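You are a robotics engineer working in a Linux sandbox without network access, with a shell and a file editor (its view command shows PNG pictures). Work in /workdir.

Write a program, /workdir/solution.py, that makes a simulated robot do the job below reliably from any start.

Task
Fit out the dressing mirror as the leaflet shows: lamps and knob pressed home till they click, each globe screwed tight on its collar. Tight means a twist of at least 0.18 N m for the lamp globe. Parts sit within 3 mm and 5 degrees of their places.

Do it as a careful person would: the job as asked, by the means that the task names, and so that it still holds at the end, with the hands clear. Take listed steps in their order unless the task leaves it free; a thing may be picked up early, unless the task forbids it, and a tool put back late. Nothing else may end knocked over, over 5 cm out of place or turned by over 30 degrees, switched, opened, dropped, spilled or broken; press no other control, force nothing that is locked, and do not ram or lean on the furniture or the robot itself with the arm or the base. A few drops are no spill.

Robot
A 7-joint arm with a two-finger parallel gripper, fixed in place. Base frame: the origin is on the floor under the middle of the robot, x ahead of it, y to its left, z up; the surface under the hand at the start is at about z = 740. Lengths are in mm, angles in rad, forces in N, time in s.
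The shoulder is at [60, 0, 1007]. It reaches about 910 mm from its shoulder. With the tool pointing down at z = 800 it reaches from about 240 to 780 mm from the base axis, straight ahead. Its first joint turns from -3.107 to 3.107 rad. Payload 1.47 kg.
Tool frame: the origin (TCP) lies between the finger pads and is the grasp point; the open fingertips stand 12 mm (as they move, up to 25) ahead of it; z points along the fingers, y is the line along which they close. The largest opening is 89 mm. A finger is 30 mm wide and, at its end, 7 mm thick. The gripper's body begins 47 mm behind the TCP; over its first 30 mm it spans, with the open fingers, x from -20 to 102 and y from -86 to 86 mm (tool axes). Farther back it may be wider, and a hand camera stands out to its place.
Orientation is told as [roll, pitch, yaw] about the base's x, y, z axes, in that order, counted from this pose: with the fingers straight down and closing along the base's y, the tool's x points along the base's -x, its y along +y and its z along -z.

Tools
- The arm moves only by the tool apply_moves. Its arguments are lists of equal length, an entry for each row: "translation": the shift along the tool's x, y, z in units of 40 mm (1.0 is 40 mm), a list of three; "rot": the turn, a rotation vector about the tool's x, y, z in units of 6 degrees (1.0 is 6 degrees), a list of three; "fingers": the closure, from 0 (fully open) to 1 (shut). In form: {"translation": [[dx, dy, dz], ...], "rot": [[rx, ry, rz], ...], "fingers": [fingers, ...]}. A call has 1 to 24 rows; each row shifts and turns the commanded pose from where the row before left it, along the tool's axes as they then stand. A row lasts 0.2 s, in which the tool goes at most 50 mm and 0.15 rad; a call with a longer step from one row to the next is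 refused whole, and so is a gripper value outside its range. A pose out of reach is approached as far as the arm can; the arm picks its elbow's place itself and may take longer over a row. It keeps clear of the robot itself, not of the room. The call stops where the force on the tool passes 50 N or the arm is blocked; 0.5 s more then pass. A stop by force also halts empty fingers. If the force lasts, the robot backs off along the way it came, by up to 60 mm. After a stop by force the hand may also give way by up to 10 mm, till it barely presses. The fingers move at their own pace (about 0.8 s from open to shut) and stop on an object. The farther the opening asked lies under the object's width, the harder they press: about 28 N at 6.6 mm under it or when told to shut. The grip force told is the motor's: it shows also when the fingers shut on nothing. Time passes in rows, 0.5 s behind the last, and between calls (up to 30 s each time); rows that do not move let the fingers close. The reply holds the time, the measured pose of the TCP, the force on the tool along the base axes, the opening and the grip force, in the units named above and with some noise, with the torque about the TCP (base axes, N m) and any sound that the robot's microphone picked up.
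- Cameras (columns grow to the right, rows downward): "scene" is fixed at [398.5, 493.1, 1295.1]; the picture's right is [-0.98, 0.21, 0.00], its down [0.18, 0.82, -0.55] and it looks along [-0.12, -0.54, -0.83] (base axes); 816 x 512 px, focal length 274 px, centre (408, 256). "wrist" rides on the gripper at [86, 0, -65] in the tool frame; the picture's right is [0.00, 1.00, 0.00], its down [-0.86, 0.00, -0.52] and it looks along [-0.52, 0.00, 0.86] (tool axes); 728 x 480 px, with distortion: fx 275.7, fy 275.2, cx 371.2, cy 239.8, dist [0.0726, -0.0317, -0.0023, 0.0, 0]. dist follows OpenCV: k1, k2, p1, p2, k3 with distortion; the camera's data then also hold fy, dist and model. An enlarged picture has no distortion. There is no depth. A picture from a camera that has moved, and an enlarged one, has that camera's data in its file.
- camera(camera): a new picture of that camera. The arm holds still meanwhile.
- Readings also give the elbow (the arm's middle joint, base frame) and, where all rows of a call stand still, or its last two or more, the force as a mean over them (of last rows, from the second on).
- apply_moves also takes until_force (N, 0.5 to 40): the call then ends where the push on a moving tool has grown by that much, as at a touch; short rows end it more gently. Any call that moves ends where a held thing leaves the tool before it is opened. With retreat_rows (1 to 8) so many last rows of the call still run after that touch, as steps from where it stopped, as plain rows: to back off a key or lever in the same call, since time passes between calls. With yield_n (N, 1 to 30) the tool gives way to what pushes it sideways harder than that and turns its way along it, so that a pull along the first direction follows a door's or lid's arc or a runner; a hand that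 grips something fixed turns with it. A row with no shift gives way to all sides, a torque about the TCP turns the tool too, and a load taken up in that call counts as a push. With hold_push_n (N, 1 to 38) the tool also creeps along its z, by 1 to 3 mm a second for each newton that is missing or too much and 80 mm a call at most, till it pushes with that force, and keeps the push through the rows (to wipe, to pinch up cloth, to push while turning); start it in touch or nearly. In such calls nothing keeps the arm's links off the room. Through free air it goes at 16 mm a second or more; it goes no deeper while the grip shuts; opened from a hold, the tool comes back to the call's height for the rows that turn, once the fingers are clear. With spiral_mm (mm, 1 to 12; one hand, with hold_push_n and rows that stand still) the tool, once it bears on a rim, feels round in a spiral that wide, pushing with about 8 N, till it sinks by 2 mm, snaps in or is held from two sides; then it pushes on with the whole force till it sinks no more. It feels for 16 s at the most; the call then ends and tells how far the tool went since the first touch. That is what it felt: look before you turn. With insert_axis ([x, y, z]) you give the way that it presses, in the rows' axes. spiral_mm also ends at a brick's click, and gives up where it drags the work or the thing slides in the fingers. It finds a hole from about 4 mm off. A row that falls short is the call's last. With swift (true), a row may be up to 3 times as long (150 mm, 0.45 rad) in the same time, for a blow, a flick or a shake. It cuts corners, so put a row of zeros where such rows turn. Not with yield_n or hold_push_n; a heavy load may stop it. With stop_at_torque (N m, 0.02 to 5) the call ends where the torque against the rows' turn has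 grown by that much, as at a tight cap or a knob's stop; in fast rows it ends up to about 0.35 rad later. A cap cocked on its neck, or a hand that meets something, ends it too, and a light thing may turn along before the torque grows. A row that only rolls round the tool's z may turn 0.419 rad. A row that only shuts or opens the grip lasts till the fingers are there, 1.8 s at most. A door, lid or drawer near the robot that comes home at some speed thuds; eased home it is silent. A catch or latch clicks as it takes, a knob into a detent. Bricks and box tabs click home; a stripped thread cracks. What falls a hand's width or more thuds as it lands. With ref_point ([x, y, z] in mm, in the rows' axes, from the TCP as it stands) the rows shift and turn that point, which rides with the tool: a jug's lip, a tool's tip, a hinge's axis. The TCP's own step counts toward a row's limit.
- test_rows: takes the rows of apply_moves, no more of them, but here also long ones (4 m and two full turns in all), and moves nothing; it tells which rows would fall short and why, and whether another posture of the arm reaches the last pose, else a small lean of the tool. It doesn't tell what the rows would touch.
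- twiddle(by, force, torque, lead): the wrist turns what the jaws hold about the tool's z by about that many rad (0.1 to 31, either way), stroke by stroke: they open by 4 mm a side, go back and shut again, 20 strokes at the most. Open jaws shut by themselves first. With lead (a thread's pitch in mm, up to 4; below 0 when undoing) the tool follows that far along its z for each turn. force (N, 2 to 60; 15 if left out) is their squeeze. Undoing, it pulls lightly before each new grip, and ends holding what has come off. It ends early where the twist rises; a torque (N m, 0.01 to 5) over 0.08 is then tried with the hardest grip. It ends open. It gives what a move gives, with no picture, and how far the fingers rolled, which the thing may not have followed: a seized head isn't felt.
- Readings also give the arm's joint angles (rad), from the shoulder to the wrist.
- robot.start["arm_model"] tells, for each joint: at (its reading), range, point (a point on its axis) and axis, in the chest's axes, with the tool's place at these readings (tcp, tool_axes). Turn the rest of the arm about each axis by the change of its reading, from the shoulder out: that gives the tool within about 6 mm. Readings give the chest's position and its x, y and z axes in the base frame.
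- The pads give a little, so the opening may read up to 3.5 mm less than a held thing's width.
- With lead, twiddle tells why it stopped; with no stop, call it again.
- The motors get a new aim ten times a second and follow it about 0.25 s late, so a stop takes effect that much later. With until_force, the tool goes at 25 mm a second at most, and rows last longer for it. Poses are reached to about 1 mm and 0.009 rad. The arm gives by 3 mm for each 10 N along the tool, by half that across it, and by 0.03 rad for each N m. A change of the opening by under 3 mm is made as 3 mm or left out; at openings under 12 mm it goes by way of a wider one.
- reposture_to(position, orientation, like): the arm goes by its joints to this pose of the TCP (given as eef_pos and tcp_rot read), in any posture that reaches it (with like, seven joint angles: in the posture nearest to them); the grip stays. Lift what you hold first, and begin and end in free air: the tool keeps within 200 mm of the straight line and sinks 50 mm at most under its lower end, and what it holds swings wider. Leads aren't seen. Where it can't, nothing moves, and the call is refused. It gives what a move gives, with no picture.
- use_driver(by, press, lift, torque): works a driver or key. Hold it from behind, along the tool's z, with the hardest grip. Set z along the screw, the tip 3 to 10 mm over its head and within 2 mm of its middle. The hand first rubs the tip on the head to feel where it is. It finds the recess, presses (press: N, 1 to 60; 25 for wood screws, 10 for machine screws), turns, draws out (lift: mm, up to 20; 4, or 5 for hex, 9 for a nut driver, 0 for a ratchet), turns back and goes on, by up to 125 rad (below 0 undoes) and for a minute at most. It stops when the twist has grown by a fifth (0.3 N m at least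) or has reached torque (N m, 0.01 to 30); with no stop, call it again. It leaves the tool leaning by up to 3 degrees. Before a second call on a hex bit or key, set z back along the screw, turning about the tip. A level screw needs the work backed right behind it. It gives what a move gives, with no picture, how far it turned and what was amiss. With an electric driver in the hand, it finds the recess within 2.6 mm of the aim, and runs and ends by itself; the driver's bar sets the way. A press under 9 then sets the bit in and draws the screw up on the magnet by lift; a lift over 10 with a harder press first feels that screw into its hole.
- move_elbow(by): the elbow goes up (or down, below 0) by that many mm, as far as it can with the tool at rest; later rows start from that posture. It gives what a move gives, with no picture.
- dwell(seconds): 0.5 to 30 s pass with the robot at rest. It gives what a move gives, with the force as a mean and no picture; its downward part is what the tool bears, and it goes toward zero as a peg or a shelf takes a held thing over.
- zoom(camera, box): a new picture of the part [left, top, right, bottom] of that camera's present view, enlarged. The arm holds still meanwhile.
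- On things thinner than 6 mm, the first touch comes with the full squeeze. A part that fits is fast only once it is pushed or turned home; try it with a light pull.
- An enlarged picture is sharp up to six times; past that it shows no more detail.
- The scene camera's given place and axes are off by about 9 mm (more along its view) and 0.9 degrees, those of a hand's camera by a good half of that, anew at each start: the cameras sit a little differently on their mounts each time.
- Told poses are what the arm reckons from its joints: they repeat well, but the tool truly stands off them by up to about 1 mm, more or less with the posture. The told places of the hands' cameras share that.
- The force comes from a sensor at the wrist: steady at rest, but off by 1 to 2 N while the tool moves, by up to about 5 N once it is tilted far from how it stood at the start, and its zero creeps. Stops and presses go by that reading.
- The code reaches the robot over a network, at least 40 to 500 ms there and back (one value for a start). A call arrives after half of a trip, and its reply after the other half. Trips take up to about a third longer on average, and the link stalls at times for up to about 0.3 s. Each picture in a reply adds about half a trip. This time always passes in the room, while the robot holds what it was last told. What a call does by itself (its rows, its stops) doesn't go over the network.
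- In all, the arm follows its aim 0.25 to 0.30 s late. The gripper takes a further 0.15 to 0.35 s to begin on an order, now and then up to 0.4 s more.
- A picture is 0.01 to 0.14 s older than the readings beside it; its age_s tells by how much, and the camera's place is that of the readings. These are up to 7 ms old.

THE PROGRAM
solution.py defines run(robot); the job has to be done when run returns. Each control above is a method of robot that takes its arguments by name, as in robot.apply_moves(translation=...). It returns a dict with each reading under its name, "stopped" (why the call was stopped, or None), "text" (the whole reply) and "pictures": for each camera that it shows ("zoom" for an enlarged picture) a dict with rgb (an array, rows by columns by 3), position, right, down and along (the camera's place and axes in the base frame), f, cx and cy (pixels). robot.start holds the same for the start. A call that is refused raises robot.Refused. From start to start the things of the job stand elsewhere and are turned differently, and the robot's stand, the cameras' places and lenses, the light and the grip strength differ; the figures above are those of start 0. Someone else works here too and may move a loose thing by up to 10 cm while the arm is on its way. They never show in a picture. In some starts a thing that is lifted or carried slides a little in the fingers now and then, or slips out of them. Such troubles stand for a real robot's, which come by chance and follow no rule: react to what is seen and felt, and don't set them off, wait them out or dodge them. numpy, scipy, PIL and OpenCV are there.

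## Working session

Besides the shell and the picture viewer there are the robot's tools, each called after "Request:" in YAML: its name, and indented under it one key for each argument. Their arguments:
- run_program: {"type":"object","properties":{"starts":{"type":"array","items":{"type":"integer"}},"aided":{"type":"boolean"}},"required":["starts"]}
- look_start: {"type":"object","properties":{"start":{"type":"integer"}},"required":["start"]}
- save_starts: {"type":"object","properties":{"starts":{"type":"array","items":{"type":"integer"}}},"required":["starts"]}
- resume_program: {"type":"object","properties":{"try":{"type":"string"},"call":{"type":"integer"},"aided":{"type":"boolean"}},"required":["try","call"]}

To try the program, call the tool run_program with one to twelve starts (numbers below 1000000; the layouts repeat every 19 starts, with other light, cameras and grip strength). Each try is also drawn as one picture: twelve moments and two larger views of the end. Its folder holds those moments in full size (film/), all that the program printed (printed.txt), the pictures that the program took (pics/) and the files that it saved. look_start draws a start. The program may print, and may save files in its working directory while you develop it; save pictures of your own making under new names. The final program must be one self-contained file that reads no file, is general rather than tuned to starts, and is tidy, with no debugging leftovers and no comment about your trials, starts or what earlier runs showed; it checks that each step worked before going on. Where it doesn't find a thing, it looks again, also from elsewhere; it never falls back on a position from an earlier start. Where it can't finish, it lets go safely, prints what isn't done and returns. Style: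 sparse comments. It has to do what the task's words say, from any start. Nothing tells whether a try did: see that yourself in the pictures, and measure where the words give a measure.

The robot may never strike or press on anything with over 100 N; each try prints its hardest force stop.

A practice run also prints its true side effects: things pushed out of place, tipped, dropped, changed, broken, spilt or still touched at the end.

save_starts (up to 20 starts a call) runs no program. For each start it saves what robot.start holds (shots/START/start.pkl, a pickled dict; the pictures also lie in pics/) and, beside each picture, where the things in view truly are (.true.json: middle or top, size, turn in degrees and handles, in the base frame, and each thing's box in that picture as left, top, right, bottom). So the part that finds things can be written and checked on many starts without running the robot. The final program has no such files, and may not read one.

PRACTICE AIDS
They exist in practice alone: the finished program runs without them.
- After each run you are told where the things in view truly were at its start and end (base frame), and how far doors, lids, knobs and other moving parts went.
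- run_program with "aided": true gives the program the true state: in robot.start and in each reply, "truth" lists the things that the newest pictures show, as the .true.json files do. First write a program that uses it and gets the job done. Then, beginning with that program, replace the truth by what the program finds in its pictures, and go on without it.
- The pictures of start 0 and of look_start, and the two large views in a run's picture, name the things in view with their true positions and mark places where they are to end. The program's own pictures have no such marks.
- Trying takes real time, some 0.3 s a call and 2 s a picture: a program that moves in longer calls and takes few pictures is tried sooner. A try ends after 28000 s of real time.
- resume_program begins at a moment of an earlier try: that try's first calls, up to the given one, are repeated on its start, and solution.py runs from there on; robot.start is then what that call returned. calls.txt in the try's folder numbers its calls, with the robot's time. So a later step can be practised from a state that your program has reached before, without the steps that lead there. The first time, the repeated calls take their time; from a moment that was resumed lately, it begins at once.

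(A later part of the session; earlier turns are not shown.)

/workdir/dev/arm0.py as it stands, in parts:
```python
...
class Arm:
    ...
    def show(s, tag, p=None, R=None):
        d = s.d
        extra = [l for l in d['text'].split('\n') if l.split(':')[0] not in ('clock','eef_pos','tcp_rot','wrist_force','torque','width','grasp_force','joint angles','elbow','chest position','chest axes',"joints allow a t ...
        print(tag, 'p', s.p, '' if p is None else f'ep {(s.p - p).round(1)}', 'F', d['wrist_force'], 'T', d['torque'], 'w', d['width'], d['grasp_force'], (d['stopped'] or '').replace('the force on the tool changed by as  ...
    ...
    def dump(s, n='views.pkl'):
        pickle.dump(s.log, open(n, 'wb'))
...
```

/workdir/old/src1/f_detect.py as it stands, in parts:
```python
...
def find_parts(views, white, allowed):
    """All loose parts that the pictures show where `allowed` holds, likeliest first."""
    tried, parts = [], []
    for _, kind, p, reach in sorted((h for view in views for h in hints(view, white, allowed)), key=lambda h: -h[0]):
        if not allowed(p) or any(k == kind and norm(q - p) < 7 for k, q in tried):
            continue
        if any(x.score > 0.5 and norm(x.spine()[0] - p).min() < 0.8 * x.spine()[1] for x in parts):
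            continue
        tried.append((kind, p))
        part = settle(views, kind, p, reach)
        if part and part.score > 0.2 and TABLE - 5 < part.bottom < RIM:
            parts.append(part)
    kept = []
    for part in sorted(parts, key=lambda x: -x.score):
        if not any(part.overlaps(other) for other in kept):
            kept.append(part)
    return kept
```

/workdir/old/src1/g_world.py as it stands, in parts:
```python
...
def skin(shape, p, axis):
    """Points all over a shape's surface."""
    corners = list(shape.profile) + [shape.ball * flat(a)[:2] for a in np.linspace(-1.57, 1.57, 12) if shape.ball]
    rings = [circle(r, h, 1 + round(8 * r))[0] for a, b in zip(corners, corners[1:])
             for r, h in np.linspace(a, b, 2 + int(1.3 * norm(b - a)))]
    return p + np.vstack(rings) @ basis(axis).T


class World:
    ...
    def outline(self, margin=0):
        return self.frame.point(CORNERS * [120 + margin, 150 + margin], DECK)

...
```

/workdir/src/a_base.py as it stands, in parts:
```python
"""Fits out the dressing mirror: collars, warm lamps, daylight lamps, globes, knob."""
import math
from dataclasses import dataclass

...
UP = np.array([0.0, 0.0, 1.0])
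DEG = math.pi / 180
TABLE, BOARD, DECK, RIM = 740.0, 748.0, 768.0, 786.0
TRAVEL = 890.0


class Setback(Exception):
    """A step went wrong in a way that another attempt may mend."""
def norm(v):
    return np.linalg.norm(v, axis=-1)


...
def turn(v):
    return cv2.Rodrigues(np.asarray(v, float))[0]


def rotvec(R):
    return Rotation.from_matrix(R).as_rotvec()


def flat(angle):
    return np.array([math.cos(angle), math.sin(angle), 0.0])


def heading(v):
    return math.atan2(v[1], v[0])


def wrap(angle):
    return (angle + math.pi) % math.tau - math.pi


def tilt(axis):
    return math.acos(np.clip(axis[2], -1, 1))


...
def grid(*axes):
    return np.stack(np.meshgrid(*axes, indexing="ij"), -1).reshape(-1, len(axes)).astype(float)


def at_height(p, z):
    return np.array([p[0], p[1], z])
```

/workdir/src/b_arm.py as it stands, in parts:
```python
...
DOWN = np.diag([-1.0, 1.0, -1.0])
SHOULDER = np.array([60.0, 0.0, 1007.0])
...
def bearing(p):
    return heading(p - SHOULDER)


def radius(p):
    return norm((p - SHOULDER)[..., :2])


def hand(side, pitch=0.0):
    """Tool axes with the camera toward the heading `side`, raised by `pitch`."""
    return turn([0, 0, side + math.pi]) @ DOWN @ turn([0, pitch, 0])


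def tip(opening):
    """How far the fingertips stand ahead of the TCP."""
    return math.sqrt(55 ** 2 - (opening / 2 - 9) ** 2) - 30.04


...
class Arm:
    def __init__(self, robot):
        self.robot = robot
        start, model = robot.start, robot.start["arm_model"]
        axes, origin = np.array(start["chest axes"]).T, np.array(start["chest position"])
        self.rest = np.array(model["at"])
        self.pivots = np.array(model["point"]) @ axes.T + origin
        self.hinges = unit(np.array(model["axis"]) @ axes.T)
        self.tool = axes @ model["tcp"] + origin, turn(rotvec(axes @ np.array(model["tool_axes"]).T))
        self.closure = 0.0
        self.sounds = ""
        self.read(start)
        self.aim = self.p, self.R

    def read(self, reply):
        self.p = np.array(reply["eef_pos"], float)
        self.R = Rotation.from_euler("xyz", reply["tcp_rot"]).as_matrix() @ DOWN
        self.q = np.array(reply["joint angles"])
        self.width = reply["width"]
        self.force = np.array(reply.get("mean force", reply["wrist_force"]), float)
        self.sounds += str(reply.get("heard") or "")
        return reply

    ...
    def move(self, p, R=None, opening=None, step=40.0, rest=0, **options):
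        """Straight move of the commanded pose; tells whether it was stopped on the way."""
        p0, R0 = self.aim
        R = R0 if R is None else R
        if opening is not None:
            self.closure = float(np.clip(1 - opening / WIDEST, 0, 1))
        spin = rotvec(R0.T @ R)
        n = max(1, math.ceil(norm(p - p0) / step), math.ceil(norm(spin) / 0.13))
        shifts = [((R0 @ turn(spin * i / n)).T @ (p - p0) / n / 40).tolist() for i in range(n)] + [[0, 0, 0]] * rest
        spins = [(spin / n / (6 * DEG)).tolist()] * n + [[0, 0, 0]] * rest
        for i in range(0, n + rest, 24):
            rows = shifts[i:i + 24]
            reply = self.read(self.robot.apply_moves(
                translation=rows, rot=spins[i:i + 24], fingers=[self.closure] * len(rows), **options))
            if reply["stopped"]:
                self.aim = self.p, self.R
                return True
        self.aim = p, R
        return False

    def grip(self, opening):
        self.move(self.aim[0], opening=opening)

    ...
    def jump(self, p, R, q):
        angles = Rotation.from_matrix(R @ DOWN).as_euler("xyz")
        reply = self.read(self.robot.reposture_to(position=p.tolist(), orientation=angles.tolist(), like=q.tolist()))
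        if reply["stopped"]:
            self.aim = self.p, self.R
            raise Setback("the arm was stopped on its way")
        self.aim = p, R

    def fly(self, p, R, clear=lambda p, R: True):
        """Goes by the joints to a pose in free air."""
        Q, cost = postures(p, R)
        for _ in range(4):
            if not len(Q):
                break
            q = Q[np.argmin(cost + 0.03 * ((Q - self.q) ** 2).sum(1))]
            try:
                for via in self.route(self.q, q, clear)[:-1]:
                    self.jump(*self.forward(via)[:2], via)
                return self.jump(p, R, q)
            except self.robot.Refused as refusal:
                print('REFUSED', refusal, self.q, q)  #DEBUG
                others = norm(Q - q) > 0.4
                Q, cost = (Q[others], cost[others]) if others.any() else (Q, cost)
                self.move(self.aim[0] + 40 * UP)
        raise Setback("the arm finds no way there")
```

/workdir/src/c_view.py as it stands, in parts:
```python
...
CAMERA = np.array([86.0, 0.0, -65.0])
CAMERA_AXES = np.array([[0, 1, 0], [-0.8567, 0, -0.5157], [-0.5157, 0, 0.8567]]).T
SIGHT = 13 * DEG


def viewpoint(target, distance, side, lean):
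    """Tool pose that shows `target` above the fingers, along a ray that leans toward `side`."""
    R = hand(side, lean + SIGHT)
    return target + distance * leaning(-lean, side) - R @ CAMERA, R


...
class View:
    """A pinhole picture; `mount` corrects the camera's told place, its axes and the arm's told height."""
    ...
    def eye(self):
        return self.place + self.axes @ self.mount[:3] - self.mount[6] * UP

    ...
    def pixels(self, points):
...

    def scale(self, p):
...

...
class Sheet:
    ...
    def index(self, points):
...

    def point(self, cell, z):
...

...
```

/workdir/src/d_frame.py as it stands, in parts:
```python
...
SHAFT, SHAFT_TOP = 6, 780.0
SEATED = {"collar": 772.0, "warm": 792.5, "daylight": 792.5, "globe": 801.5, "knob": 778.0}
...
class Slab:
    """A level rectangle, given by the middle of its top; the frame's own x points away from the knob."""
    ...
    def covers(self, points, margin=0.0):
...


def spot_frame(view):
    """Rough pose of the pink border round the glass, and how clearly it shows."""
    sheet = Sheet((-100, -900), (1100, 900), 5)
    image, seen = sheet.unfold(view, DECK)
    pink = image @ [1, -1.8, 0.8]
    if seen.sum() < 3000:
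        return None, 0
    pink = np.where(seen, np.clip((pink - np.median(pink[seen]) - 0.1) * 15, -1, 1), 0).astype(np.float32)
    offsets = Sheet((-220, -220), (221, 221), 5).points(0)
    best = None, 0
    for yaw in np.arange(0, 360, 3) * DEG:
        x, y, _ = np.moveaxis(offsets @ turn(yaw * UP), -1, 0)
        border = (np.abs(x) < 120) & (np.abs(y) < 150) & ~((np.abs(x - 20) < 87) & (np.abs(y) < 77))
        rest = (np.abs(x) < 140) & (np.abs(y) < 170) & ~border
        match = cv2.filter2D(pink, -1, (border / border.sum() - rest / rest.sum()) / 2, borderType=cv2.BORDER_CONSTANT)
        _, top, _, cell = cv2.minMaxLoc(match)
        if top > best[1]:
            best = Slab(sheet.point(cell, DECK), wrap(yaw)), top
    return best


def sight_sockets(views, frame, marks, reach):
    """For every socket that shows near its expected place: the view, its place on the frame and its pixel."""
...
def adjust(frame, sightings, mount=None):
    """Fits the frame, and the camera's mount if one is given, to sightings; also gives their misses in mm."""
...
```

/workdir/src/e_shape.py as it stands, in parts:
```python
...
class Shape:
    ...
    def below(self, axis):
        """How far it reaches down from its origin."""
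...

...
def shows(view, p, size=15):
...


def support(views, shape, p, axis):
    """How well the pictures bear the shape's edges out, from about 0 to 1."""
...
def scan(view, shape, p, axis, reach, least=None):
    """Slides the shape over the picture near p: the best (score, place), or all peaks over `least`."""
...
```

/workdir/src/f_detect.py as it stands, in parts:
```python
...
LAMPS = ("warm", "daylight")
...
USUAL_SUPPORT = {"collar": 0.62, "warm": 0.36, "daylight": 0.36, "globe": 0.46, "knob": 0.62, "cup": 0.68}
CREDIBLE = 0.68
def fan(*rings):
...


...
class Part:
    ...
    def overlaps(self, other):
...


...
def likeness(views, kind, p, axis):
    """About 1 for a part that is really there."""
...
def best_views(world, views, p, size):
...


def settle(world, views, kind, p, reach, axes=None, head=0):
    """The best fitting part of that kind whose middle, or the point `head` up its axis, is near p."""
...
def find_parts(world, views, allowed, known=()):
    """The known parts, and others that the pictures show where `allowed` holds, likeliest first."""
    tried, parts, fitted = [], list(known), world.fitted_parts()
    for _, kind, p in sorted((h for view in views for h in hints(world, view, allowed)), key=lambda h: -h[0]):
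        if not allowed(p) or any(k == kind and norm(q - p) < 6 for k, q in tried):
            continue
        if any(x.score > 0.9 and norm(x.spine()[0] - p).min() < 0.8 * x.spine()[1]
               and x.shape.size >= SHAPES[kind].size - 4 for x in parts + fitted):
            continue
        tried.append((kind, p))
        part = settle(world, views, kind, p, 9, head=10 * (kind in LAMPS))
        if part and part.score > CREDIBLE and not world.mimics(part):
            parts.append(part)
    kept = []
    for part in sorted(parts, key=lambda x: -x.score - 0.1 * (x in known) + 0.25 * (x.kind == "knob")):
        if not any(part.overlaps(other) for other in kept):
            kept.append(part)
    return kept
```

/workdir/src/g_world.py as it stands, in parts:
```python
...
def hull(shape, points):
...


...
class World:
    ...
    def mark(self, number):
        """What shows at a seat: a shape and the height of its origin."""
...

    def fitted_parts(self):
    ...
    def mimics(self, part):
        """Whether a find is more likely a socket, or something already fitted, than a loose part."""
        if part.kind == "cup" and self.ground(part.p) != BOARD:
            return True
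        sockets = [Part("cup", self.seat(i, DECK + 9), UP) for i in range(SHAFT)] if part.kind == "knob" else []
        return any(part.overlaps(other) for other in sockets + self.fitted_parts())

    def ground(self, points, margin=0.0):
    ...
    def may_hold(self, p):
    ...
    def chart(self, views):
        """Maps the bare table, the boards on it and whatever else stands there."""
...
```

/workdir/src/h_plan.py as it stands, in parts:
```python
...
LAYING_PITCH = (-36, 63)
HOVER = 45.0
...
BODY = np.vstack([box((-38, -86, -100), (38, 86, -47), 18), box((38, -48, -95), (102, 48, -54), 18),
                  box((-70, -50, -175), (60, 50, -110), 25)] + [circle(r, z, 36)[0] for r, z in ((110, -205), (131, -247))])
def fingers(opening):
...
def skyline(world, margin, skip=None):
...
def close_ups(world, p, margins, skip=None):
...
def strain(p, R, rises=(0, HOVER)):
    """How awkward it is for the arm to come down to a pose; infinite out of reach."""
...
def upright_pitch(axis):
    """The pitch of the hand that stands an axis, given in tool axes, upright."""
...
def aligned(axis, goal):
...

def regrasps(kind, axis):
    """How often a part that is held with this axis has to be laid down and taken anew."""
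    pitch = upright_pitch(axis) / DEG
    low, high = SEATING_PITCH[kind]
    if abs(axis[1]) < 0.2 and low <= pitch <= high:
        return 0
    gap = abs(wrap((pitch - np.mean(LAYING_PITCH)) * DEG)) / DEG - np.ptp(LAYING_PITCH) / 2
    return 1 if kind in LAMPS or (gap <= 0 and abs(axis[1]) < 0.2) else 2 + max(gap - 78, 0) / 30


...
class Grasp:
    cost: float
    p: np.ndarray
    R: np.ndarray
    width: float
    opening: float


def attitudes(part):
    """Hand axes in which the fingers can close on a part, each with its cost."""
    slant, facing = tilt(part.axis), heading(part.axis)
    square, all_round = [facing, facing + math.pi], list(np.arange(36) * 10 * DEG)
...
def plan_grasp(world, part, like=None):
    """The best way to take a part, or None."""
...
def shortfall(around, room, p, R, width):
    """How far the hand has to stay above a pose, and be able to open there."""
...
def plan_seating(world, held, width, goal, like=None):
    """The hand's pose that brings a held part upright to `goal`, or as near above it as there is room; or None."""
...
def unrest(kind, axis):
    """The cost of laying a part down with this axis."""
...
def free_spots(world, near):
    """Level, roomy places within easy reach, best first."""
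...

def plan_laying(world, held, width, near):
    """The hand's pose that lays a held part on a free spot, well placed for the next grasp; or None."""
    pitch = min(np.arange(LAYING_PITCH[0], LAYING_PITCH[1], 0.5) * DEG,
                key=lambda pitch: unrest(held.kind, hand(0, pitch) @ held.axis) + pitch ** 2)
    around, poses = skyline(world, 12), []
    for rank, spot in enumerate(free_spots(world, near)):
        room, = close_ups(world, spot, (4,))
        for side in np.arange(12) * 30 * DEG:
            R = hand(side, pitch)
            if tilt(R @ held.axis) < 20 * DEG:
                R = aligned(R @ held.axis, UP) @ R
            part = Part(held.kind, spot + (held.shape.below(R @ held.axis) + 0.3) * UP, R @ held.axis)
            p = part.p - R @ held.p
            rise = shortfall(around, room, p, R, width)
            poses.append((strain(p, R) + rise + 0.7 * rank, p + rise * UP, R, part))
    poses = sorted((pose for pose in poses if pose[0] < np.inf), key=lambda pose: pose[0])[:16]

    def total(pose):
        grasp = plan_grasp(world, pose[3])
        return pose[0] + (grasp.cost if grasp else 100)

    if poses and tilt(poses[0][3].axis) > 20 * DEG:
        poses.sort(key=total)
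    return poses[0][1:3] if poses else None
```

```bash
cd /workdir; python3 - <<'E'
s=open('/workdir/src/b_arm.py').read()
s=s.replace('''        self.closure = 0.0
        self.sounds = ""
''','''        self.mount = np.zeros(7)
        self.closure = 0.0
        self.sounds = ""
''')
s=s.replace('''np.array(reply["eef_pos"], float)
''','''np.array(reply["eef_pos"], float) - self.mount[6] * UP
''')
s=s.replace('''        self.force = np.array(reply.get("mean force", reply["wrist_force"]), float)
''','''        self.last = reply  #DEBUG
''')
s=s.replace('''        self.aim = p, R
        return False
''','''        self.aim = (p, R) if options or norm(self.p - p) < 5 else (self.p, self.R)
        return False
''')
s=s.replace('''        reply = self.read(self.robot.reposture_to(position=p.tolist(), orientation=angles.tolist(), like=q.tolist()))
''','''        told = p + self.mount[6] * UP
        reply = self.read(self.robot.reposture_to(position=told.tolist(), orientation=angles.tolist(), like=q.tolist()))
''')
s=s.replace('''    def fly(self, p, R, clear=lambda p, R: True):''','''    def fly(self, p, R, clear):''')
open('/workdir/src/b_arm.py','w').write(s)

s=open('/workdir/src/a_base.py').read()
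s=s.replace('TRAVEL = 890.0\n','').replace('import math\n','import copy\nimport math\n')
open('/workdir/src/a_base.py','w').write(s)

s=open('/workdir/src/d_frame.py').read()
s=s.replace('def spot_frame(view):','def spot_frame(view, yaws=np.arange(0, 360, 3) * DEG):').replace('for yaw in np.arange(0, 360, 3) * DEG:','for yaw in yaws:')
open('/workdir/src/d_frame.py','w').write(s)

s=open('/workdir/src/f_detect.py').read()
s=s.replace('''    tried, parts, fitted = [], list(known), world.fitted_parts()
''','''    tried, parts = [(part.kind, part.p) for part in world.fitted_parts()], list(known)
''').replace("for x in parts + fitted):","for x in parts):")
open('/workdir/src/f_detect.py','w').write(s)

s=open('/workdir/src/g_world.py').read()
s=s.replace('''        return any(part.overlaps(other) for other in sockets + self.fitted_parts())
''','''        layer = {"warm": 1, "daylight": 1, "globe": 2}
        return any(part.overlaps(other) for other in sockets + self.fitted_parts()
                   if layer.get(other.kind, 0) >= layer.get(part.kind, 0))
''')
open('/workdir/src/g_world.py','w').write(s)

s=open('/workdir/src/h_plan.py').read()
s=s.replace('def regrasps(kind, axis):','def regrasps(kind, axis, slack=0):').replace("if abs(axis[1]) < 0.2 and low <= pitch <= high:","if abs(axis[1]) < 0.2 and low - slack <= pitch <= high + slack:")
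s=s.replace('''    width: float
    opening: float
''','''    width: float
    opening: float

    def above(self, rise):
        way = UP - self.R[2, 1] * self.R[:, 1]
        return self.p + rise * way / way[2]
''')
open('/workdir/src/h_plan.py','w').write(s)
E
cat > src/i_job.py <<'E'
# ---------------------------------------------------------------- the job

STEPS = (("collar", range(6)), ("warm", range(4)), ("daylight", (4, 5)), ("globe", range(6)), ("knob", (SHAFT,)))
SURVEY = ((-70, 220), (-70, 470), (170, 440), (170, 220), (200, 0), (170, -220), (170, -440), (-70, -470), (-70, -220))
OUTSKIRTS = ((-150, 0), (-130, 330), (30, 680), (330, 330), (330, -330), (30, -680), (-130, -330))
ENGAGED = {"collar": 9.0, "warm": 4.5, "daylight": 4.5, "globe": 2.3, "knob": 4.0}
DITHER = ((0, 0), (0, 0), (1.1, 0), (-1.1, 0), (0, 1.1), (0, -1.1))
TIGHT = 0.3


class Stuck(Exception):
    """The job cannot go on."""


class Job:
    def __init__(self, robot):
        self.robot, self.arm, self.world = robot, Arm(robot), World()
        self.held = None
        self.strayed = None

    # ---- moving and looking

    def carried(self):
        """The held part in the base frame."""
        return Part(self.held.kind, self.arm.p + self.arm.R @ self.held.p, self.arm.R @ self.held.axis)

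    def excess(self):
        """A function that tells how deep the hand and its load would lie in their surroundings at a pose."""
        around = skyline(self.world, 22)
        points = np.vstack([fingers(self.arm.width), BODY]
                           + ([self.held.shape.skin(self.held.p, self.held.axis, 40)] if self.held else []))
        return lambda p, R: around.depth(p + points @ R.T)

    def go(self, p, R=None, **options):
        if self.arm.move(p, R, **options) or norm(self.arm.p - p) > 4:
            raise Setback("the hand did not get where it was sent")

    def travel(self, p, R):
        """Up, across in free air, and straight down to a pose."""
        arm, excess = self.arm, self.excess()
        if norm(p - arm.p) < 70 and norm(rotvec(arm.R.T @ R)) < 0.4 and p[2] > arm.p[2] - 10 and excess(p, R) < 15:
            return self.go(p, R)
        if excess(*arm.aim) > -24 and arm.move(arm.aim[0] + (excess(*arm.aim) + 28) * UP):
            raise Setback("the hand was stopped as it rose")
        rise = max(excess(p, R) + 25, 0)
        arm.fly(p + rise * UP, R, lambda p, R: excess(p, R) < -12)
        if rise:
            self.go(p)

    def snap(self, *balls):
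        """An enlarged wrist picture that takes in some (centre, radius) balls, blind where the fingers show."""
        arm, corners = self.arm, []
        for centre, size in balls:
            x = ((centre - arm.p) @ arm.R - CAMERA) @ CAMERA_AXES
            corners += [PICTURE / 2 + FOCAL * (x[:2] + way * size * norm(x) / x[2]) / x[2] for way in (-1, 1)]
        low, high = np.min(corners, 0), np.max(corners, 0)
        size = PICTURE * np.clip(((high - low) / PICTURE).max(), 1 / 5, 1 / 1.3)
        corner = np.clip((low + high - size) / 2, 0, PICTURE - size)
        reply = self.robot.zoom(camera="wrist", box=[int(c) for c in np.r_[corner, corner + size]])
        view = View(arm.read(reply)["pictures"]["zoom"], arm.mount)
        for finger in np.split(fingers(arm.width), 2):
            view.blind |= hull(view.blind.shape, view.pixels(arm.p + finger @ arm.R.T))
        if self.held:
            load = self.carried()
            view.blind |= hull(view.blind.shape, view.pixels(load.shape.skin(load.p, load.axis, 7)))
        debug_view(self, view, reply)  #DEBUG
        return view

    def look(self, p, distance, size, side=0.0, lean=0.0):
        """A picture of the things round p, from as near the wished side and lean as the arm can manage."""
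        excess, poses = self.excess(), []
        for turned, leant in grid(np.arange(-3, 5) * math.pi / 4, [0, 0.25, 0.5]):
            pose = viewpoint(p, distance, bearing(p) + side + turned, lean + leant)
            poses.append((strain(*pose, (0,)) + 0.7 * abs(turned) + 3 * leant + max(excess(*pose) + 20, 0), pose))
        for cost, pose in sorted(poses, key=lambda option: option[0])[:3]:
            if cost < 30:
                try:
                    self.travel(*pose)
                    return [self.snap((p, size))]
                except Setback:
                    self.check_hold()
        return []

    # ---- finding things

    def fit_frame(self, views, mount=None):
        world = self.world
        for reach in (20, 6):
            sightings = sight_sockets(views, world.frame, [world.mark(i) for i in range(SHAFT)], reach)
            if len({tuple(xy) for _, xy, _, _ in sightings}) < 4:
                return False
            world.frame, misses = adjust(world.frame, sightings, mount)
        note("frame", world.frame.centre, world.frame.yaw / DEG, self.arm.mount, len(misses), np.percentile(misses, [50, 80, 100]))  #DEBUG
        return np.percentile(misses, 80) < 1.2

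    def find_frame(self):
        """Spots the frame, first with the scene camera, and gives a wrist picture of it."""
        world = self.world
        yaws = np.arange(0, 360, 3) * DEG if world.frame is None else world.frame.yaw + np.arange(-60, 61, 3) * DEG
        frame, quality = spot_frame(View(self.robot.camera(camera="scene")["pictures"]["scene"]), yaws)
        places = [frame.centre] if quality > 0.15 else [world.frame.centre] if world.frame else []
        for place in places + [at_height(SHOULDER + 550 * flat(bearing(self.arm.p) + a), DECK) for a in (0, 0.6, -0.6, 1.2, -1.2)]:
            for view in self.look(place, 310, 170):
                frame, quality = spot_frame(view, yaws)
                if quality > 0.2:
                    world.frame = frame
                    return [view]
        raise Stuck("the mirror frame is not to be seen")

    def refind_frame(self):
        for _ in range(3):
            if self.fit_frame(self.find_frame() + self.look(self.world.frame.centre, 290, 170, lean=0.4)):
                return
        raise Stuck("the sockets are not to be seen")

    def sweep(self, spots):
        frame = self.world.frame
        ahead = frame.yaw + round(wrap(bearing(frame.centre) - frame.yaw) / (math.pi / 2)) * math.pi / 2
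        places = [Slab(frame.centre, ahead).point(xy, TABLE) for xy in spots]
        return [view for p in places for view in self.look(p, 330, 175, wrap(ahead - bearing(p)) / 2)]

    def get_bearings(self):
        """Finds the frame, calibrates the wrist camera on its sockets and surveys the table."""
        world = self.world
        for _ in range(3):
            views = self.find_frame()
            for side, lean in ((-1.5, 0), (1.5, 0), (0, 0.6)):
                views += self.look(world.frame.centre, 290, 160, side, lean)
            views += self.sweep(SURVEY)
            self.fit_frame(views, self.arm.mount)
            world.chart(views)
            socket = min((world.seat(i, RIM) for i in range(SHAFT)), key=lambda p: abs(radius(p) - 580))
            near = [view for side, lean in ((0, 0.6), (-1.5, -0.3), (0, -0.3), (1.5, -0.3))
                    for view in self.look(socket, 175, 55, side, lean)]
            if self.fit_frame(views + near, self.arm.mount):
                return self.restock(views)
        raise Stuck("the camera cannot be calibrated on the sockets")

    def restock(self, views, on_frame=False):
        """Brings the list of loose parts up to date with what the pictures show."""
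        world, known = self.world, []
        for part in world.parts:
            if best_views(world, views, part.p, 2 * part.shape.size):
                again = settle(world, views, part.kind, part.p, 5, [part.axis])
                if again is None or again.score < CREDIBLE:
                    note("gone", part.kind, part.p, again and again.score)  #DEBUG
                    continue
                part.p, part.axis, part.score = again.p, again.axis, again.score
            known.append(part)

        def allowed(p):
            return world.may_hold(p) and (on_frame or not world.frame.covers(p)) and any(shows(v, p, 30) for v in views)

        world.parts = find_parts(world, views, allowed, known)
        debug_stock(self, views, known)  #DEBUG

    def choose(self, kind):
        """The loose part of a kind that is easiest to take; searches ever wider while there is none."""
        world = self.world
        if self.strayed is not None:
            place, self.strayed = at_height(self.strayed, BOARD), None
            self.restock(self.look(place, 300, 160) + self.look(place, 280, 150, lean=0.45), on_frame=True)
        for spots in (((0, 0),) + SURVEY, OUTSKIRTS, ((30, 60), (-30, -60)) + SURVEY, None):
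            parts = [part for part in world.parts if part.kind == kind and len(part.failed) < 5]
            if any(part.score > 0.8 for part in parts) or (parts and spots is not OUTSKIRTS and len(parts[0].failed) < 1):
                break
            if spots is None:
                raise Stuck(f"no loose {kind} is to be found")
            self.restock(self.sweep(spots), on_frame=True)

        def effort(part):
            grasp = plan_grasp(world, part)
            return (grasp.cost if grasp else 60) + 3 * len(part.failed) + 100 * max(0.9 - part.score, 0)

        return min(parts, key=effort)

    # ---- taking and holding

    def pick(self, part):
        world, arm = self.world, self.arm
        views = self.look(part.p, 225, 80)
        self.restock(views)
        twins = [x for x in world.parts if x.kind == part.kind and norm(x.p - part.p) < 15]
        if not twins:
            self.strayed = part.p
            raise Setback(f"the {part.kind} is not where it was")
        part, grasp = twins[0], plan_grasp(world, twins[0])
        for _ in range(3):
            if grasp is None:
                part.failed += (DOWN,)
                raise Setback(f"there is no room to take the {part.kind}")
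            arm.grip(grasp.opening + 8)
            self.travel(grasp.above(HOVER), grasp.R)
            views = views[:1] + [self.snap((part.p, 36))]
            again = settle(world, views, part.kind, part.p, 5, [part.axis])
            debug_fit(self, views[-1], again, "hover")  #DEBUG
            if again is None or likeness(views[-1:], part.kind, again.p, again.axis) < 0.4:
                part.failed += (grasp.R,)
                raise Setback(f"the {part.kind} does not show under the hand")
            part.p, part.axis = again.p, again.axis
            before, grasp = grasp, plan_grasp(world, part, grasp.R)
            if grasp and norm(rotvec(before.R.T @ grasp.R)) < 0.3:
                break
        else:
            raise Setback(f"no grasp on the {part.kind} holds up")
        note("grasp", part.kind, part.p, tilt(part.axis) / DEG, "cost", grasp.cost, "pitch", math.asin(grasp.R[2, 0]) / DEG, grasp.width, grasp.opening, (part.p - grasp.p) @ grasp.R)  #DEBUG
        part.failed += (grasp.R,)
        self.go(grasp.above(HOVER - 10), grasp.R, opening=grasp.opening)
        if arm.move(grasp.p, step=3, until_force=5):
            note("touch", arm.p - grasp.p)  #DEBUG
            if arm.p[2] > grasp.p[2] + 2:
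                raise Setback(f"the fingers met something beside the {part.kind}")
            arm.move(arm.p + 0.7 * UP)
        arm.grip(0)
        note("shut", arm.width, arm.last["wrist_force"])  #DEBUG
        if not 12 < arm.width < grasp.width + 3:
            arm.grip(grasp.opening)
            raise Setback(f"the fingers missed the {part.kind}")
        world.parts.remove(part)
        self.held = Part(part.kind, (part.p - arm.p) @ arm.R * [1, 0, 1], part.axis @ arm.R)
        self.go(grasp.above(HOVER), step=15)
        if arm.width < grasp.width - 3.5:
            self.gauge(self.snap((self.carried().p, 34)))

    def check_hold(self):
        if self.held and self.arm.width < 10:
            kind, self.strayed, self.held = self.held.kind, self.carried().p, None
            raise Setback(f"the {kind} slipped from the fingers")

    def gauge(self, view):
        """Measures how the held part lies in the fingers."""
        self.check_hold()
        arm, load, view = self.arm, self.carried(), copy.copy(view)
        view.blind = np.zeros_like(view.blind)
        swung = [turn(arm.R[:, 1] * angle * DEG) @ load.axis for angle in (0, -12, 12, -25, 25)]
        for axes, reach in ((swung, 7), (fan((0, 1), (30, 8), (60, 14), (90, 18), (120, 14), (150, 8), (180, 1)), 16)):
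            guesses = [(score, p, axis) for axis in axes for score, p in scan(view, load.shape, load.p, axis, reach)]
            guesses = [(0, load.p, load.axis)] + sorted(guesses, key=lambda guess: -guess[0])[:3]
            fits = [fit([view], load.shape, p, axis, True, 0.05) for _, p, axis in guesses]
            scores = [likeness([view], load.kind, *pose) for pose in fits]
            p, axis = fits[int(np.argmax(scores + np.eye(len(fits))[0] * 0.05))]
            debug_fit(self, view, Part(load.kind, p, axis, max(scores)), "held")  #DEBUG
            if max(scores) > 0.55:
                note("held", (p - arm.p) @ arm.R - self.held.p, upright_pitch(self.held.axis) / DEG, upright_pitch(axis @ arm.R) / DEG, (axis @ arm.R)[1] / DEG, scores)  #DEBUG
                self.held.p, self.held.axis = (p - arm.p) @ arm.R, axis @ arm.R
                if load.kind == "collar" and self.held.axis[2] > 0:
                    self.held.axis = -self.held.axis
                return
        raise Setback(f"the {load.kind} does not show in the fingers")

    def let_go(self):
        self.arm.grip(self.arm.width + 11)
        self.held = None

    def lay_down(self):
        """Lays the held part on a free spot, so that it can be taken in a better way."""
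        world, arm, before = self.world, self.arm, None
        for _ in range(4):
            pose = plan_laying(world, self.held, arm.width, arm.p, before)
            if pose is None:
                raise Setback("there is no free spot within reach")
            p, R = pose
            if before is not None and norm(rotvec(before[1].T @ R)) < 0.3 and norm(before[0] - p) < 25:
                break
            self.travel(p + HOVER * UP, R)
            self.gauge(self.snap((self.carried().p, 34)))
            before = pose
        self.travel(p + 30 * UP, R)
        stopped = arm.move(p - 0.7 * UP, step=2.5, until_force=4)
        self.check_hold()
        note("lay", stopped, arm.p - p, self.carried(), math.asin(R[2, 0]) / DEG)  #DEBUG
        if stopped and arm.p[2] > p[2] + 4:
            self.restock(self.look(self.carried().p * [1, 1, 0] + BOARD * UP, 260, 110))
            raise Setback("the spot is not free")
        world.parts.append(self.carried())
        self.let_go()
        self.go(arm.aim[0] + HOVER * UP)

    # ---- fitting

    def sight_seat(self, views, number):
        """The middle of a seat as the pictures show it."""
        shape, z = self.world.mark(number)
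        expected = self.world.seat(number, z)
        for _, p in scan(views[0], shape, expected, UP, 5):
            p, _ = fit(views, shape, p, UP, height=0.5)
            note("seat", p - expected, support(views, shape, p, UP))  #DEBUG
            debug_fit(self, views[-1], (shape, p, UP), "seat")  #DEBUG
            if support(views, shape, p, UP) > 0.25 and norm(p - expected) < 4:
                return p
        self.refind_frame()
        raise Setback("the frame is not where it was")

    def insert(self, number):
        """Lowers the held part onto its seat; gives the seat's middle, or None if the part sits badly in the hand."""
        world, arm, held = self.world, self.arm, self.held
        entry = (SHAFT_TOP if number == SHAFT else RIM) + held.shape.below(UP)
        seat, R = world.seat(number, RIM), None
        for dither in DITHER:
            pose = plan_seating(world, held, arm.width, at_height(seat, SEATED[held.kind]), R)
            if pose is None:
                return None
            R, views = pose[1], []
            hover = at_height(seat, entry + (60 if held.kind == "globe" else 42)) - R @ held.p
            if number == SHAFT:
                self.travel(hover - 70 * flat(heading(R[:, 0])), R)
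                views.append(self.snap((world.seat(number, SHAFT_TOP), 20)))
            self.travel(hover, R)
            views.append(self.snap((self.carried().p, held.shape.size + 7), (seat, 24)))
            self.gauge(views[-1])
            if regrasps(held.kind, held.axis, 7):
                return None
            seat = self.sight_seat(views, number)
            aim = seat + turn(heading(R[:, 0]) * UP)[:, :2] @ dither
            p, R = plan_seating(world, held, arm.width, at_height(aim, SEATED[held.kind]), R) or (None, None)
            room = 0 if p is None else entry - (p + R @ held.p)[2]
            if room < 3.5:
                return None
            if norm(rotvec(arm.R.T @ R)) > 0.15:
                continue
            self.go(at_height(p, arm.p[2] - 8), R)
            if not arm.move(p + (room + 3) * UP, step=5, until_force=6):
                arm.move(p, step=1.2, until_force=4)
            self.check_hold()
            depth = entry - self.carried().p[2]
            note("insert", held.kind, number, "room", room, "depth", depth, "off", (arm.p - p)[:2], arm.last["wrist_force"], arm.sounds)  #DEBUG
            if depth > min(ENGAGED[held.kind], room - 1):
                return seat
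            self.go(arm.aim[0] + 30 * UP)
        raise Setback(f"the {held.kind} does not go onto its seat")

    def inspect(self, kind, seat, low, high):
        """Checks in a picture that a part stands upright on a seat, between two heights over its place."""
        goal = at_height(seat, SEATED[kind])
        view = self.snap((goal, 36))
        shape, origin = (LIT_SOCKET, at_height(seat, RIM)) if kind in LAMPS else (SHAPES[kind], goal)
        score, rise = max((support([view], shape, origin + rise * UP, UP), rise) for rise in np.arange(-4, 14, 0.5))
        note("inspect", kind, score / USUAL_SUPPORT[kind], rise)  #DEBUG
        debug_fit(self, view, (shape, origin + rise * UP, UP), "insp")  #DEBUG
        return score > 0.55 * USUAL_SUPPORT[kind] and low <= rise <= high

    def press(self, kind, seat):
        """Presses a lamp or the knob with the shut fingertips until it clicks."""
        arm = self.arm
        p = at_height(seat, SEATED[kind] + SHAPES[kind].profile[:, 1].max() + tip(0))
        arm.grip(0)
        excess = self.excess()
        R = min((hand(bearing(p) + side) for side in np.arange(12) * 30 * DEG),
                key=lambda R: strain(p, R) + abs(R[:, 1] @ flat(bearing(p))) + excess(p + 15 * UP, R) / 10)
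        self.travel(p + 15 * UP, R)
        arm.move(p - 3 * UP, step=1.5, until_force=4)
        note("press touch", arm.p - p, arm.last["stopped"])  #DEBUG
        # The arm yields outward under load, so the push slants inward.
        push = -UP - 0.33 * flat(bearing(p))
        for force in (28, 38, 40):
            if "snap" in arm.sounds or arm.p[2] < p[2] - 2.5:
                break
            arm.move(arm.aim[0] + push * (force / 1.3 + max(arm.p[2] - p[2], 0)), step=2, until_force=force)
            note("press", force, arm.p - p, arm.last["wrist_force"], arm.last["stopped"], arm.sounds)  #DEBUG
        arm.move(p + HOVER * UP, opening=50)
        return "snap" in arm.sounds

    def screw(self, seat):
        """Turns the globe that rests on a socket's thread until it is tight."""
        arm = self.arm
        if norm((arm.p - seat)[:2]) > 1.5 or tilt(-arm.R[:, 2]) > 3 * DEG:
            p = at_height(seat, self.carried().p[2] + tip(arm.width) - 8)
            arm.grip(arm.width + 14)
            self.go(p, hand(heading(arm.R[:, 0])), step=10)
        self.held = None
        for _ in range(3):
            reply = arm.read(self.robot.twiddle(by=25, force=15, torque=TIGHT, lead=2))
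            note("twiddle", arm.p - seat, arm.width, {k: reply.get(k) for k in ("stopped", "fingers rolled", "strokes")}, arm.sounds)  #DEBUG
            if reply["stopped"]:
                break
        arm.aim = arm.p, arm.R
        arm.grip(66)
        arm.move(arm.aim[0] + 55 * UP)
        return "torque" in str(reply["stopped"])

    def secure(self, kind, seat):
        """Makes an inserted part fast and tells whether it is."""
        arm = self.arm
        if kind == "globe":
            return self.screw(seat) and self.inspect(kind, seat, -3, 2.5)
        self.let_go()
        arm.move(arm.aim[0] + (HOVER + 8) * UP)
        if kind == "collar":
            return self.inspect(kind, seat, -3, 2.5)
        return self.inspect(kind, seat, -4, 12) and self.press(kind, seat) and self.inspect(kind, seat, -3, 2.5)

    def install(self, kind, number):
        arm, balks = self.arm, 0
        for _ in range(16):
            try:
                self.check_hold()
                if not self.held:
                    self.pick(self.choose(kind))
                    balks = 0
                arm.sounds = ""
                balks += 1
                seat = None if balks > 2 or regrasps(kind, self.held.axis, 7) else self.insert(number)
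                if seat is None:
                    self.lay_down()
                elif self.secure(kind, seat):
                    return self.world.fitted[number].append(kind)
                else:
                    self.strayed = seat
                    raise Setback(f"the {kind} is not home")
            except (Setback, self.robot.Refused) as trouble:
                print(f"Trying again: {trouble}")
                debug_trouble(self)  #DEBUG
        raise Stuck(f"the {kind} could not be fitted")

    def withdraw(self):
        arm = self.arm
        try:
            self.check_hold()
            if self.held:
                self.lay_down()
        except (Setback, self.robot.Refused):
            if self.held:
                arm.move(at_height(arm.p, BOARD), step=4, until_force=4)
                self.let_go()
        arm.move(arm.aim[0] + max(self.excess()(*arm.aim) + 100, 0) * UP)

    def undone(self):
        return [f"{kind} on {'the shaft' if number == SHAFT else f'socket {number + 1}'}"
                for kind, numbers in STEPS for number in numbers if kind not in self.world.fitted[number]]


def run(robot):
    job = Job(robot)
    try:
        if not debug_resume(job):  #DEBUG
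            job.get_bearings()  #DEDENT
        for kind, numbers in STEPS:
            for number in numbers:
                if debug_skip(job, kind, number): continue  #DEBUG
                job.install(kind, number)
    except (Stuck, Setback, robot.Refused) as trouble:
        print(f"Stopping: {trouble}")
    finally: debug_end(job)  #DEBUG
    job.withdraw()
    print("Not done: " + ", ".join(job.undone()) if job.undone() else "The mirror is fitted out.")
E
python3 - <<'E'
s=open('/workdir/src/c_view.py').read()
s=s.replace("SIGHT = 13 * DEG\n","PICTURE, FOCAL = np.array([728.0, 480.0]), 276.0\nSIGHT = 13 * DEG\n")
open('/workdir/src/c_view.py','w').write(s)
s=open('/workdir/src/h_plan.py').read()
a=s.index('def plan_laying')
s=s[:a]+'''def plan_laying(world, held, width, near, like=None):
    """The hand's pose that lays a held part on a free spot, well placed for the next grasp; or None."""
    pitch = min(np.arange(*LAYING_PITCH, 0.5) * DEG, key=lambda pitch: unrest(held.kind, hand(0, pitch) @ held.axis) + pitch ** 2)
    around, poses = skyline(world, 12), []
    for rank, spot in enumerate(free_spots(world, near if like is None else like[0])):
        room, = close_ups(world, spot, (4,))
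        for side in np.arange(12) * 30 * DEG if like is None else [heading(like[1][:, 0])]:
            R = hand(side, pitch)
            if tilt(R @ held.axis) < 20 * DEG and held.kind not in LAMPS:
                R = aligned(R @ held.axis, UP) @ R
            part = Part(held.kind, spot + (held.shape.below(R @ held.axis) + 0.3) * UP, R @ held.axis)
            p = part.p - R @ held.p
            rise = shortfall(around, room, p, R, width)
            detour = 0.7 * rank if like is None else norm(p - like[0]) / 10
            poses.append((strain(p, R) + rise + detour, p + rise * UP, R, part))
    poses = sorted((pose for pose in poses if pose[0] < np.inf), key=lambda pose: pose[0])[:16]

    def total(pose):
        grasp = plan_grasp(world, pose[3])
        return pose[0] + (grasp.cost if grasp else 100)

    if poses and like is None and tilt(poses[0][3].axis) > 20 * DEG:
        poses.sort(key=total)
    return poses[0][1:3] if poses else None


'''
open('/workdir/src/h_plan.py','w').write(s)
E
cat > dev/debug.py <<'E'


import pickle, time, os
np.set_printoptions(precision=1, suppress=True, linewidth=250)
DBG = dict(n=0, crops=[], job=None, t0=time.time(), truth=[], views={})
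def fmt(x):
    if isinstance(x, (float, np.floating)): return '%.2f' % x
    if isinstance(x, list): return '[' + ' '.join(fmt(y) for y in x) + ']'
    if isinstance(x, Part): return '%s%s t%.0f' % (x.kind, x.p, tilt(x.axis) / DEG)
    return str(x)
def note(*a):
    print('%4.0f #%d' % (DBG['job'].arm.last['clock'] if DBG['job'] else 0, DBG['n']), *[fmt(x) for x in a], flush=True)
def debug_view(job, view, reply):
    DBG['n'] += 1; DBG['job'] = job; DBG['truth'] = reply.get('truth') or []
    view.number = DBG['n']
    if SAVE_VIEWS:
        pic = reply['pictures']['zoom']; os.makedirs('v', exist_ok=True)
        pickle.dump(dict(pic, tp=job.arm.p, tR=job.arm.R, width=job.arm.width, mount=job.arm.mount.copy(), truth=DBG['truth'], held=job.held and (job.held.kind, job.held.p, job.held.axis)), open('v/%03d.pkl' % DBG['n'], 'wb'))
def truth_gap(kind, p):
    T = [t for t in DBG['truth'] if kind in t['name'] and norm(p - t['centre']) < 15]
    return [(np.round(p - t['centre'], 1), t['tilt']) for t in T[:1]]
def debug_fit(job, view, x, tag):
    if x is None: return note(tag, 'no fit')
    if isinstance(x, Part):
        if tag == 'hover': note(tag, x, x.score, likeness([view], x.kind, x.p, x.axis), *truth_gap(x.kind, x.p))
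        x = x.shape, x.p, x.axis
    sh, p, ax = x; k = 200 / (3.2 * max(sh.size, 16) * view.scale(p))
    im = cv2.resize(view.rgb, None, fx=k, fy=k, interpolation=cv2.INTER_AREA if k < 1 else cv2.INTER_CUBIC)
    for a, b in (view.pixels(sh.outline(p, ax, view.eye, 1.0)[0]) + .5) * k - .5:
        if 0 <= a < im.shape[1] - 1 and 0 <= b < im.shape[0] - 1: im[int(round(b)), int(round(a))] = (0, 255, 0)
    u = (view.pixels(p) + .5) * k
    im = cv2.getRectSubPix(im, (200, 200), (float(np.round(u[0])) - .5, float(np.round(u[1])) - .5))
    cv2.putText(im, '%d %s' % (DBG['n'], tag), (2, 12), 0, 0.45, (255, 0, 0), 1)
    os.makedirs('c', exist_ok=True); cv2.imwrite('c/%03d_%s.png' % (DBG['n'], tag), im[:, :, ::-1])
def debug_stock(job, views, known):
    new = [x for x in job.world.parts if x not in known]; lost = [x for x in known if x not in job.world.parts]
    if new or lost: note('stock +', *['%s(%d,%d,%d t%d %.2f)' % (x.kind, *x.p, tilt(x.axis) / DEG, x.score) for x in new if x.kind != 'cup' or known], '-', *lost)
def debug_trouble(job):
    note('  at', job.arm.p, job.arm.width, job.arm.last['stopped'], job.arm.last['text'][-160:].replace('\n', ' | ') if job.arm.last['stopped'] else '')
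def debug_skip(job, kind, number):
    if kind in job.world.fitted[number]: return True
    note('=====', kind, number, 'real %.0f' % (time.time() - DBG['t0']))
    w = job.world
    state = dict(clock=job.arm.last['clock'], mount=job.arm.mount, fitted=w.fitted, white=w.white, top=np.packbits(w.top), tall=w.tall.astype(np.uint16), closure=job.arm.closure,
                 slabs=[(s.centre, s.yaw, s.half) for s in [w.frame] + w.boards], parts=[(x.kind, x.p, x.axis, x.score) for x in w.parts])
    import zlib; os.makedirs('s', exist_ok=True); open('s/%s%d.z' % (kind, number), 'wb').write(zlib.compress(pickle.dumps(state)))
    if ONLY is not None and (kind, number) not in ONLY: return True
def load_state(w, state):
    w.fitted, w.white, w.tall = state['fitted'], state['white'], state['tall'].astype(np.float32)
    w.top = np.unpackbits(state['top'])[:w.top.size].reshape(w.top.shape) > 0
    w.frame, *w.boards = [Slab(*s) for s in state['slabs']]; w.parts = [Part(*x) for x in state['parts']]
def debug_resume(job):
    DBG['job'] = job
    if not STATE: return False
    import zlib, base64; state = pickle.loads(zlib.decompress(base64.b64decode(STATE)))
    load_state(job.world, state); job.arm.mount[:] = state['mount']; job.arm.closure = state['closure']
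    job.arm.read(job.arm.last); job.arm.aim = job.arm.p, job.arm.R
    return True
def debug_end(job):
    note('end', 'real %.0f' % (time.time() - DBG['t0']))
E
cat > build.py <<'E'
import sys, base64, glob, re
opt = dict(a.split('=', 1) for a in sys.argv[1:])
s = ''.join(open(f).read() for f in sorted(glob.glob('/workdir/src/*.py')))
if opt.get('final'):
    s = ''.join(l[4:].replace('  #DEDENT', '') if '#DEDENT' in l else l for l in s.splitlines(True) if '#DEBUG' not in l)
else:
    s += open('/workdir/dev/debug.py').read()
    s += 'SAVE_VIEWS = %s\nONLY = %s\nSTATE = %r\n' % (opt.get('views', 'True'), opt.get('only', 'None'), opt.get('state') and base64.b64encode(open(opt['state'], 'rb').read()).decode())
compile(s, 'solution.py', 'exec'); open('/workdir/solution.py', 'w').write(s)
E
cat > crops.py <<'E'
import sys, glob, cv2, numpy as np
d, pat = sys.argv[1], sys.argv[2] if len(sys.argv) > 2 else ''
lo, hi = (int(sys.argv[3]), int(sys.argv[4])) if len(sys.argv) > 4 else (0, 999)
F = [f for f in sorted(glob.glob(f'runs/{d}/c/*{pat}*.png')) if lo <= int(f.split('/')[-1][:3]) <= hi][:40]
I = [cv2.imread(f) for f in F]; n = min(8, len(I))
while len(I) % n: I.append(I[0] * 0)
cv2.imwrite('my/o.png', np.vstack([np.hstack(I[i:i + n]) for i in range(0, len(I), n)]))
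E
python3 build.py "only=[('collar',0),('collar',3),('knob',6)]"; python3 -m pyflakes solution.py 2>/dev/null | head
```

```text
(no output)
```

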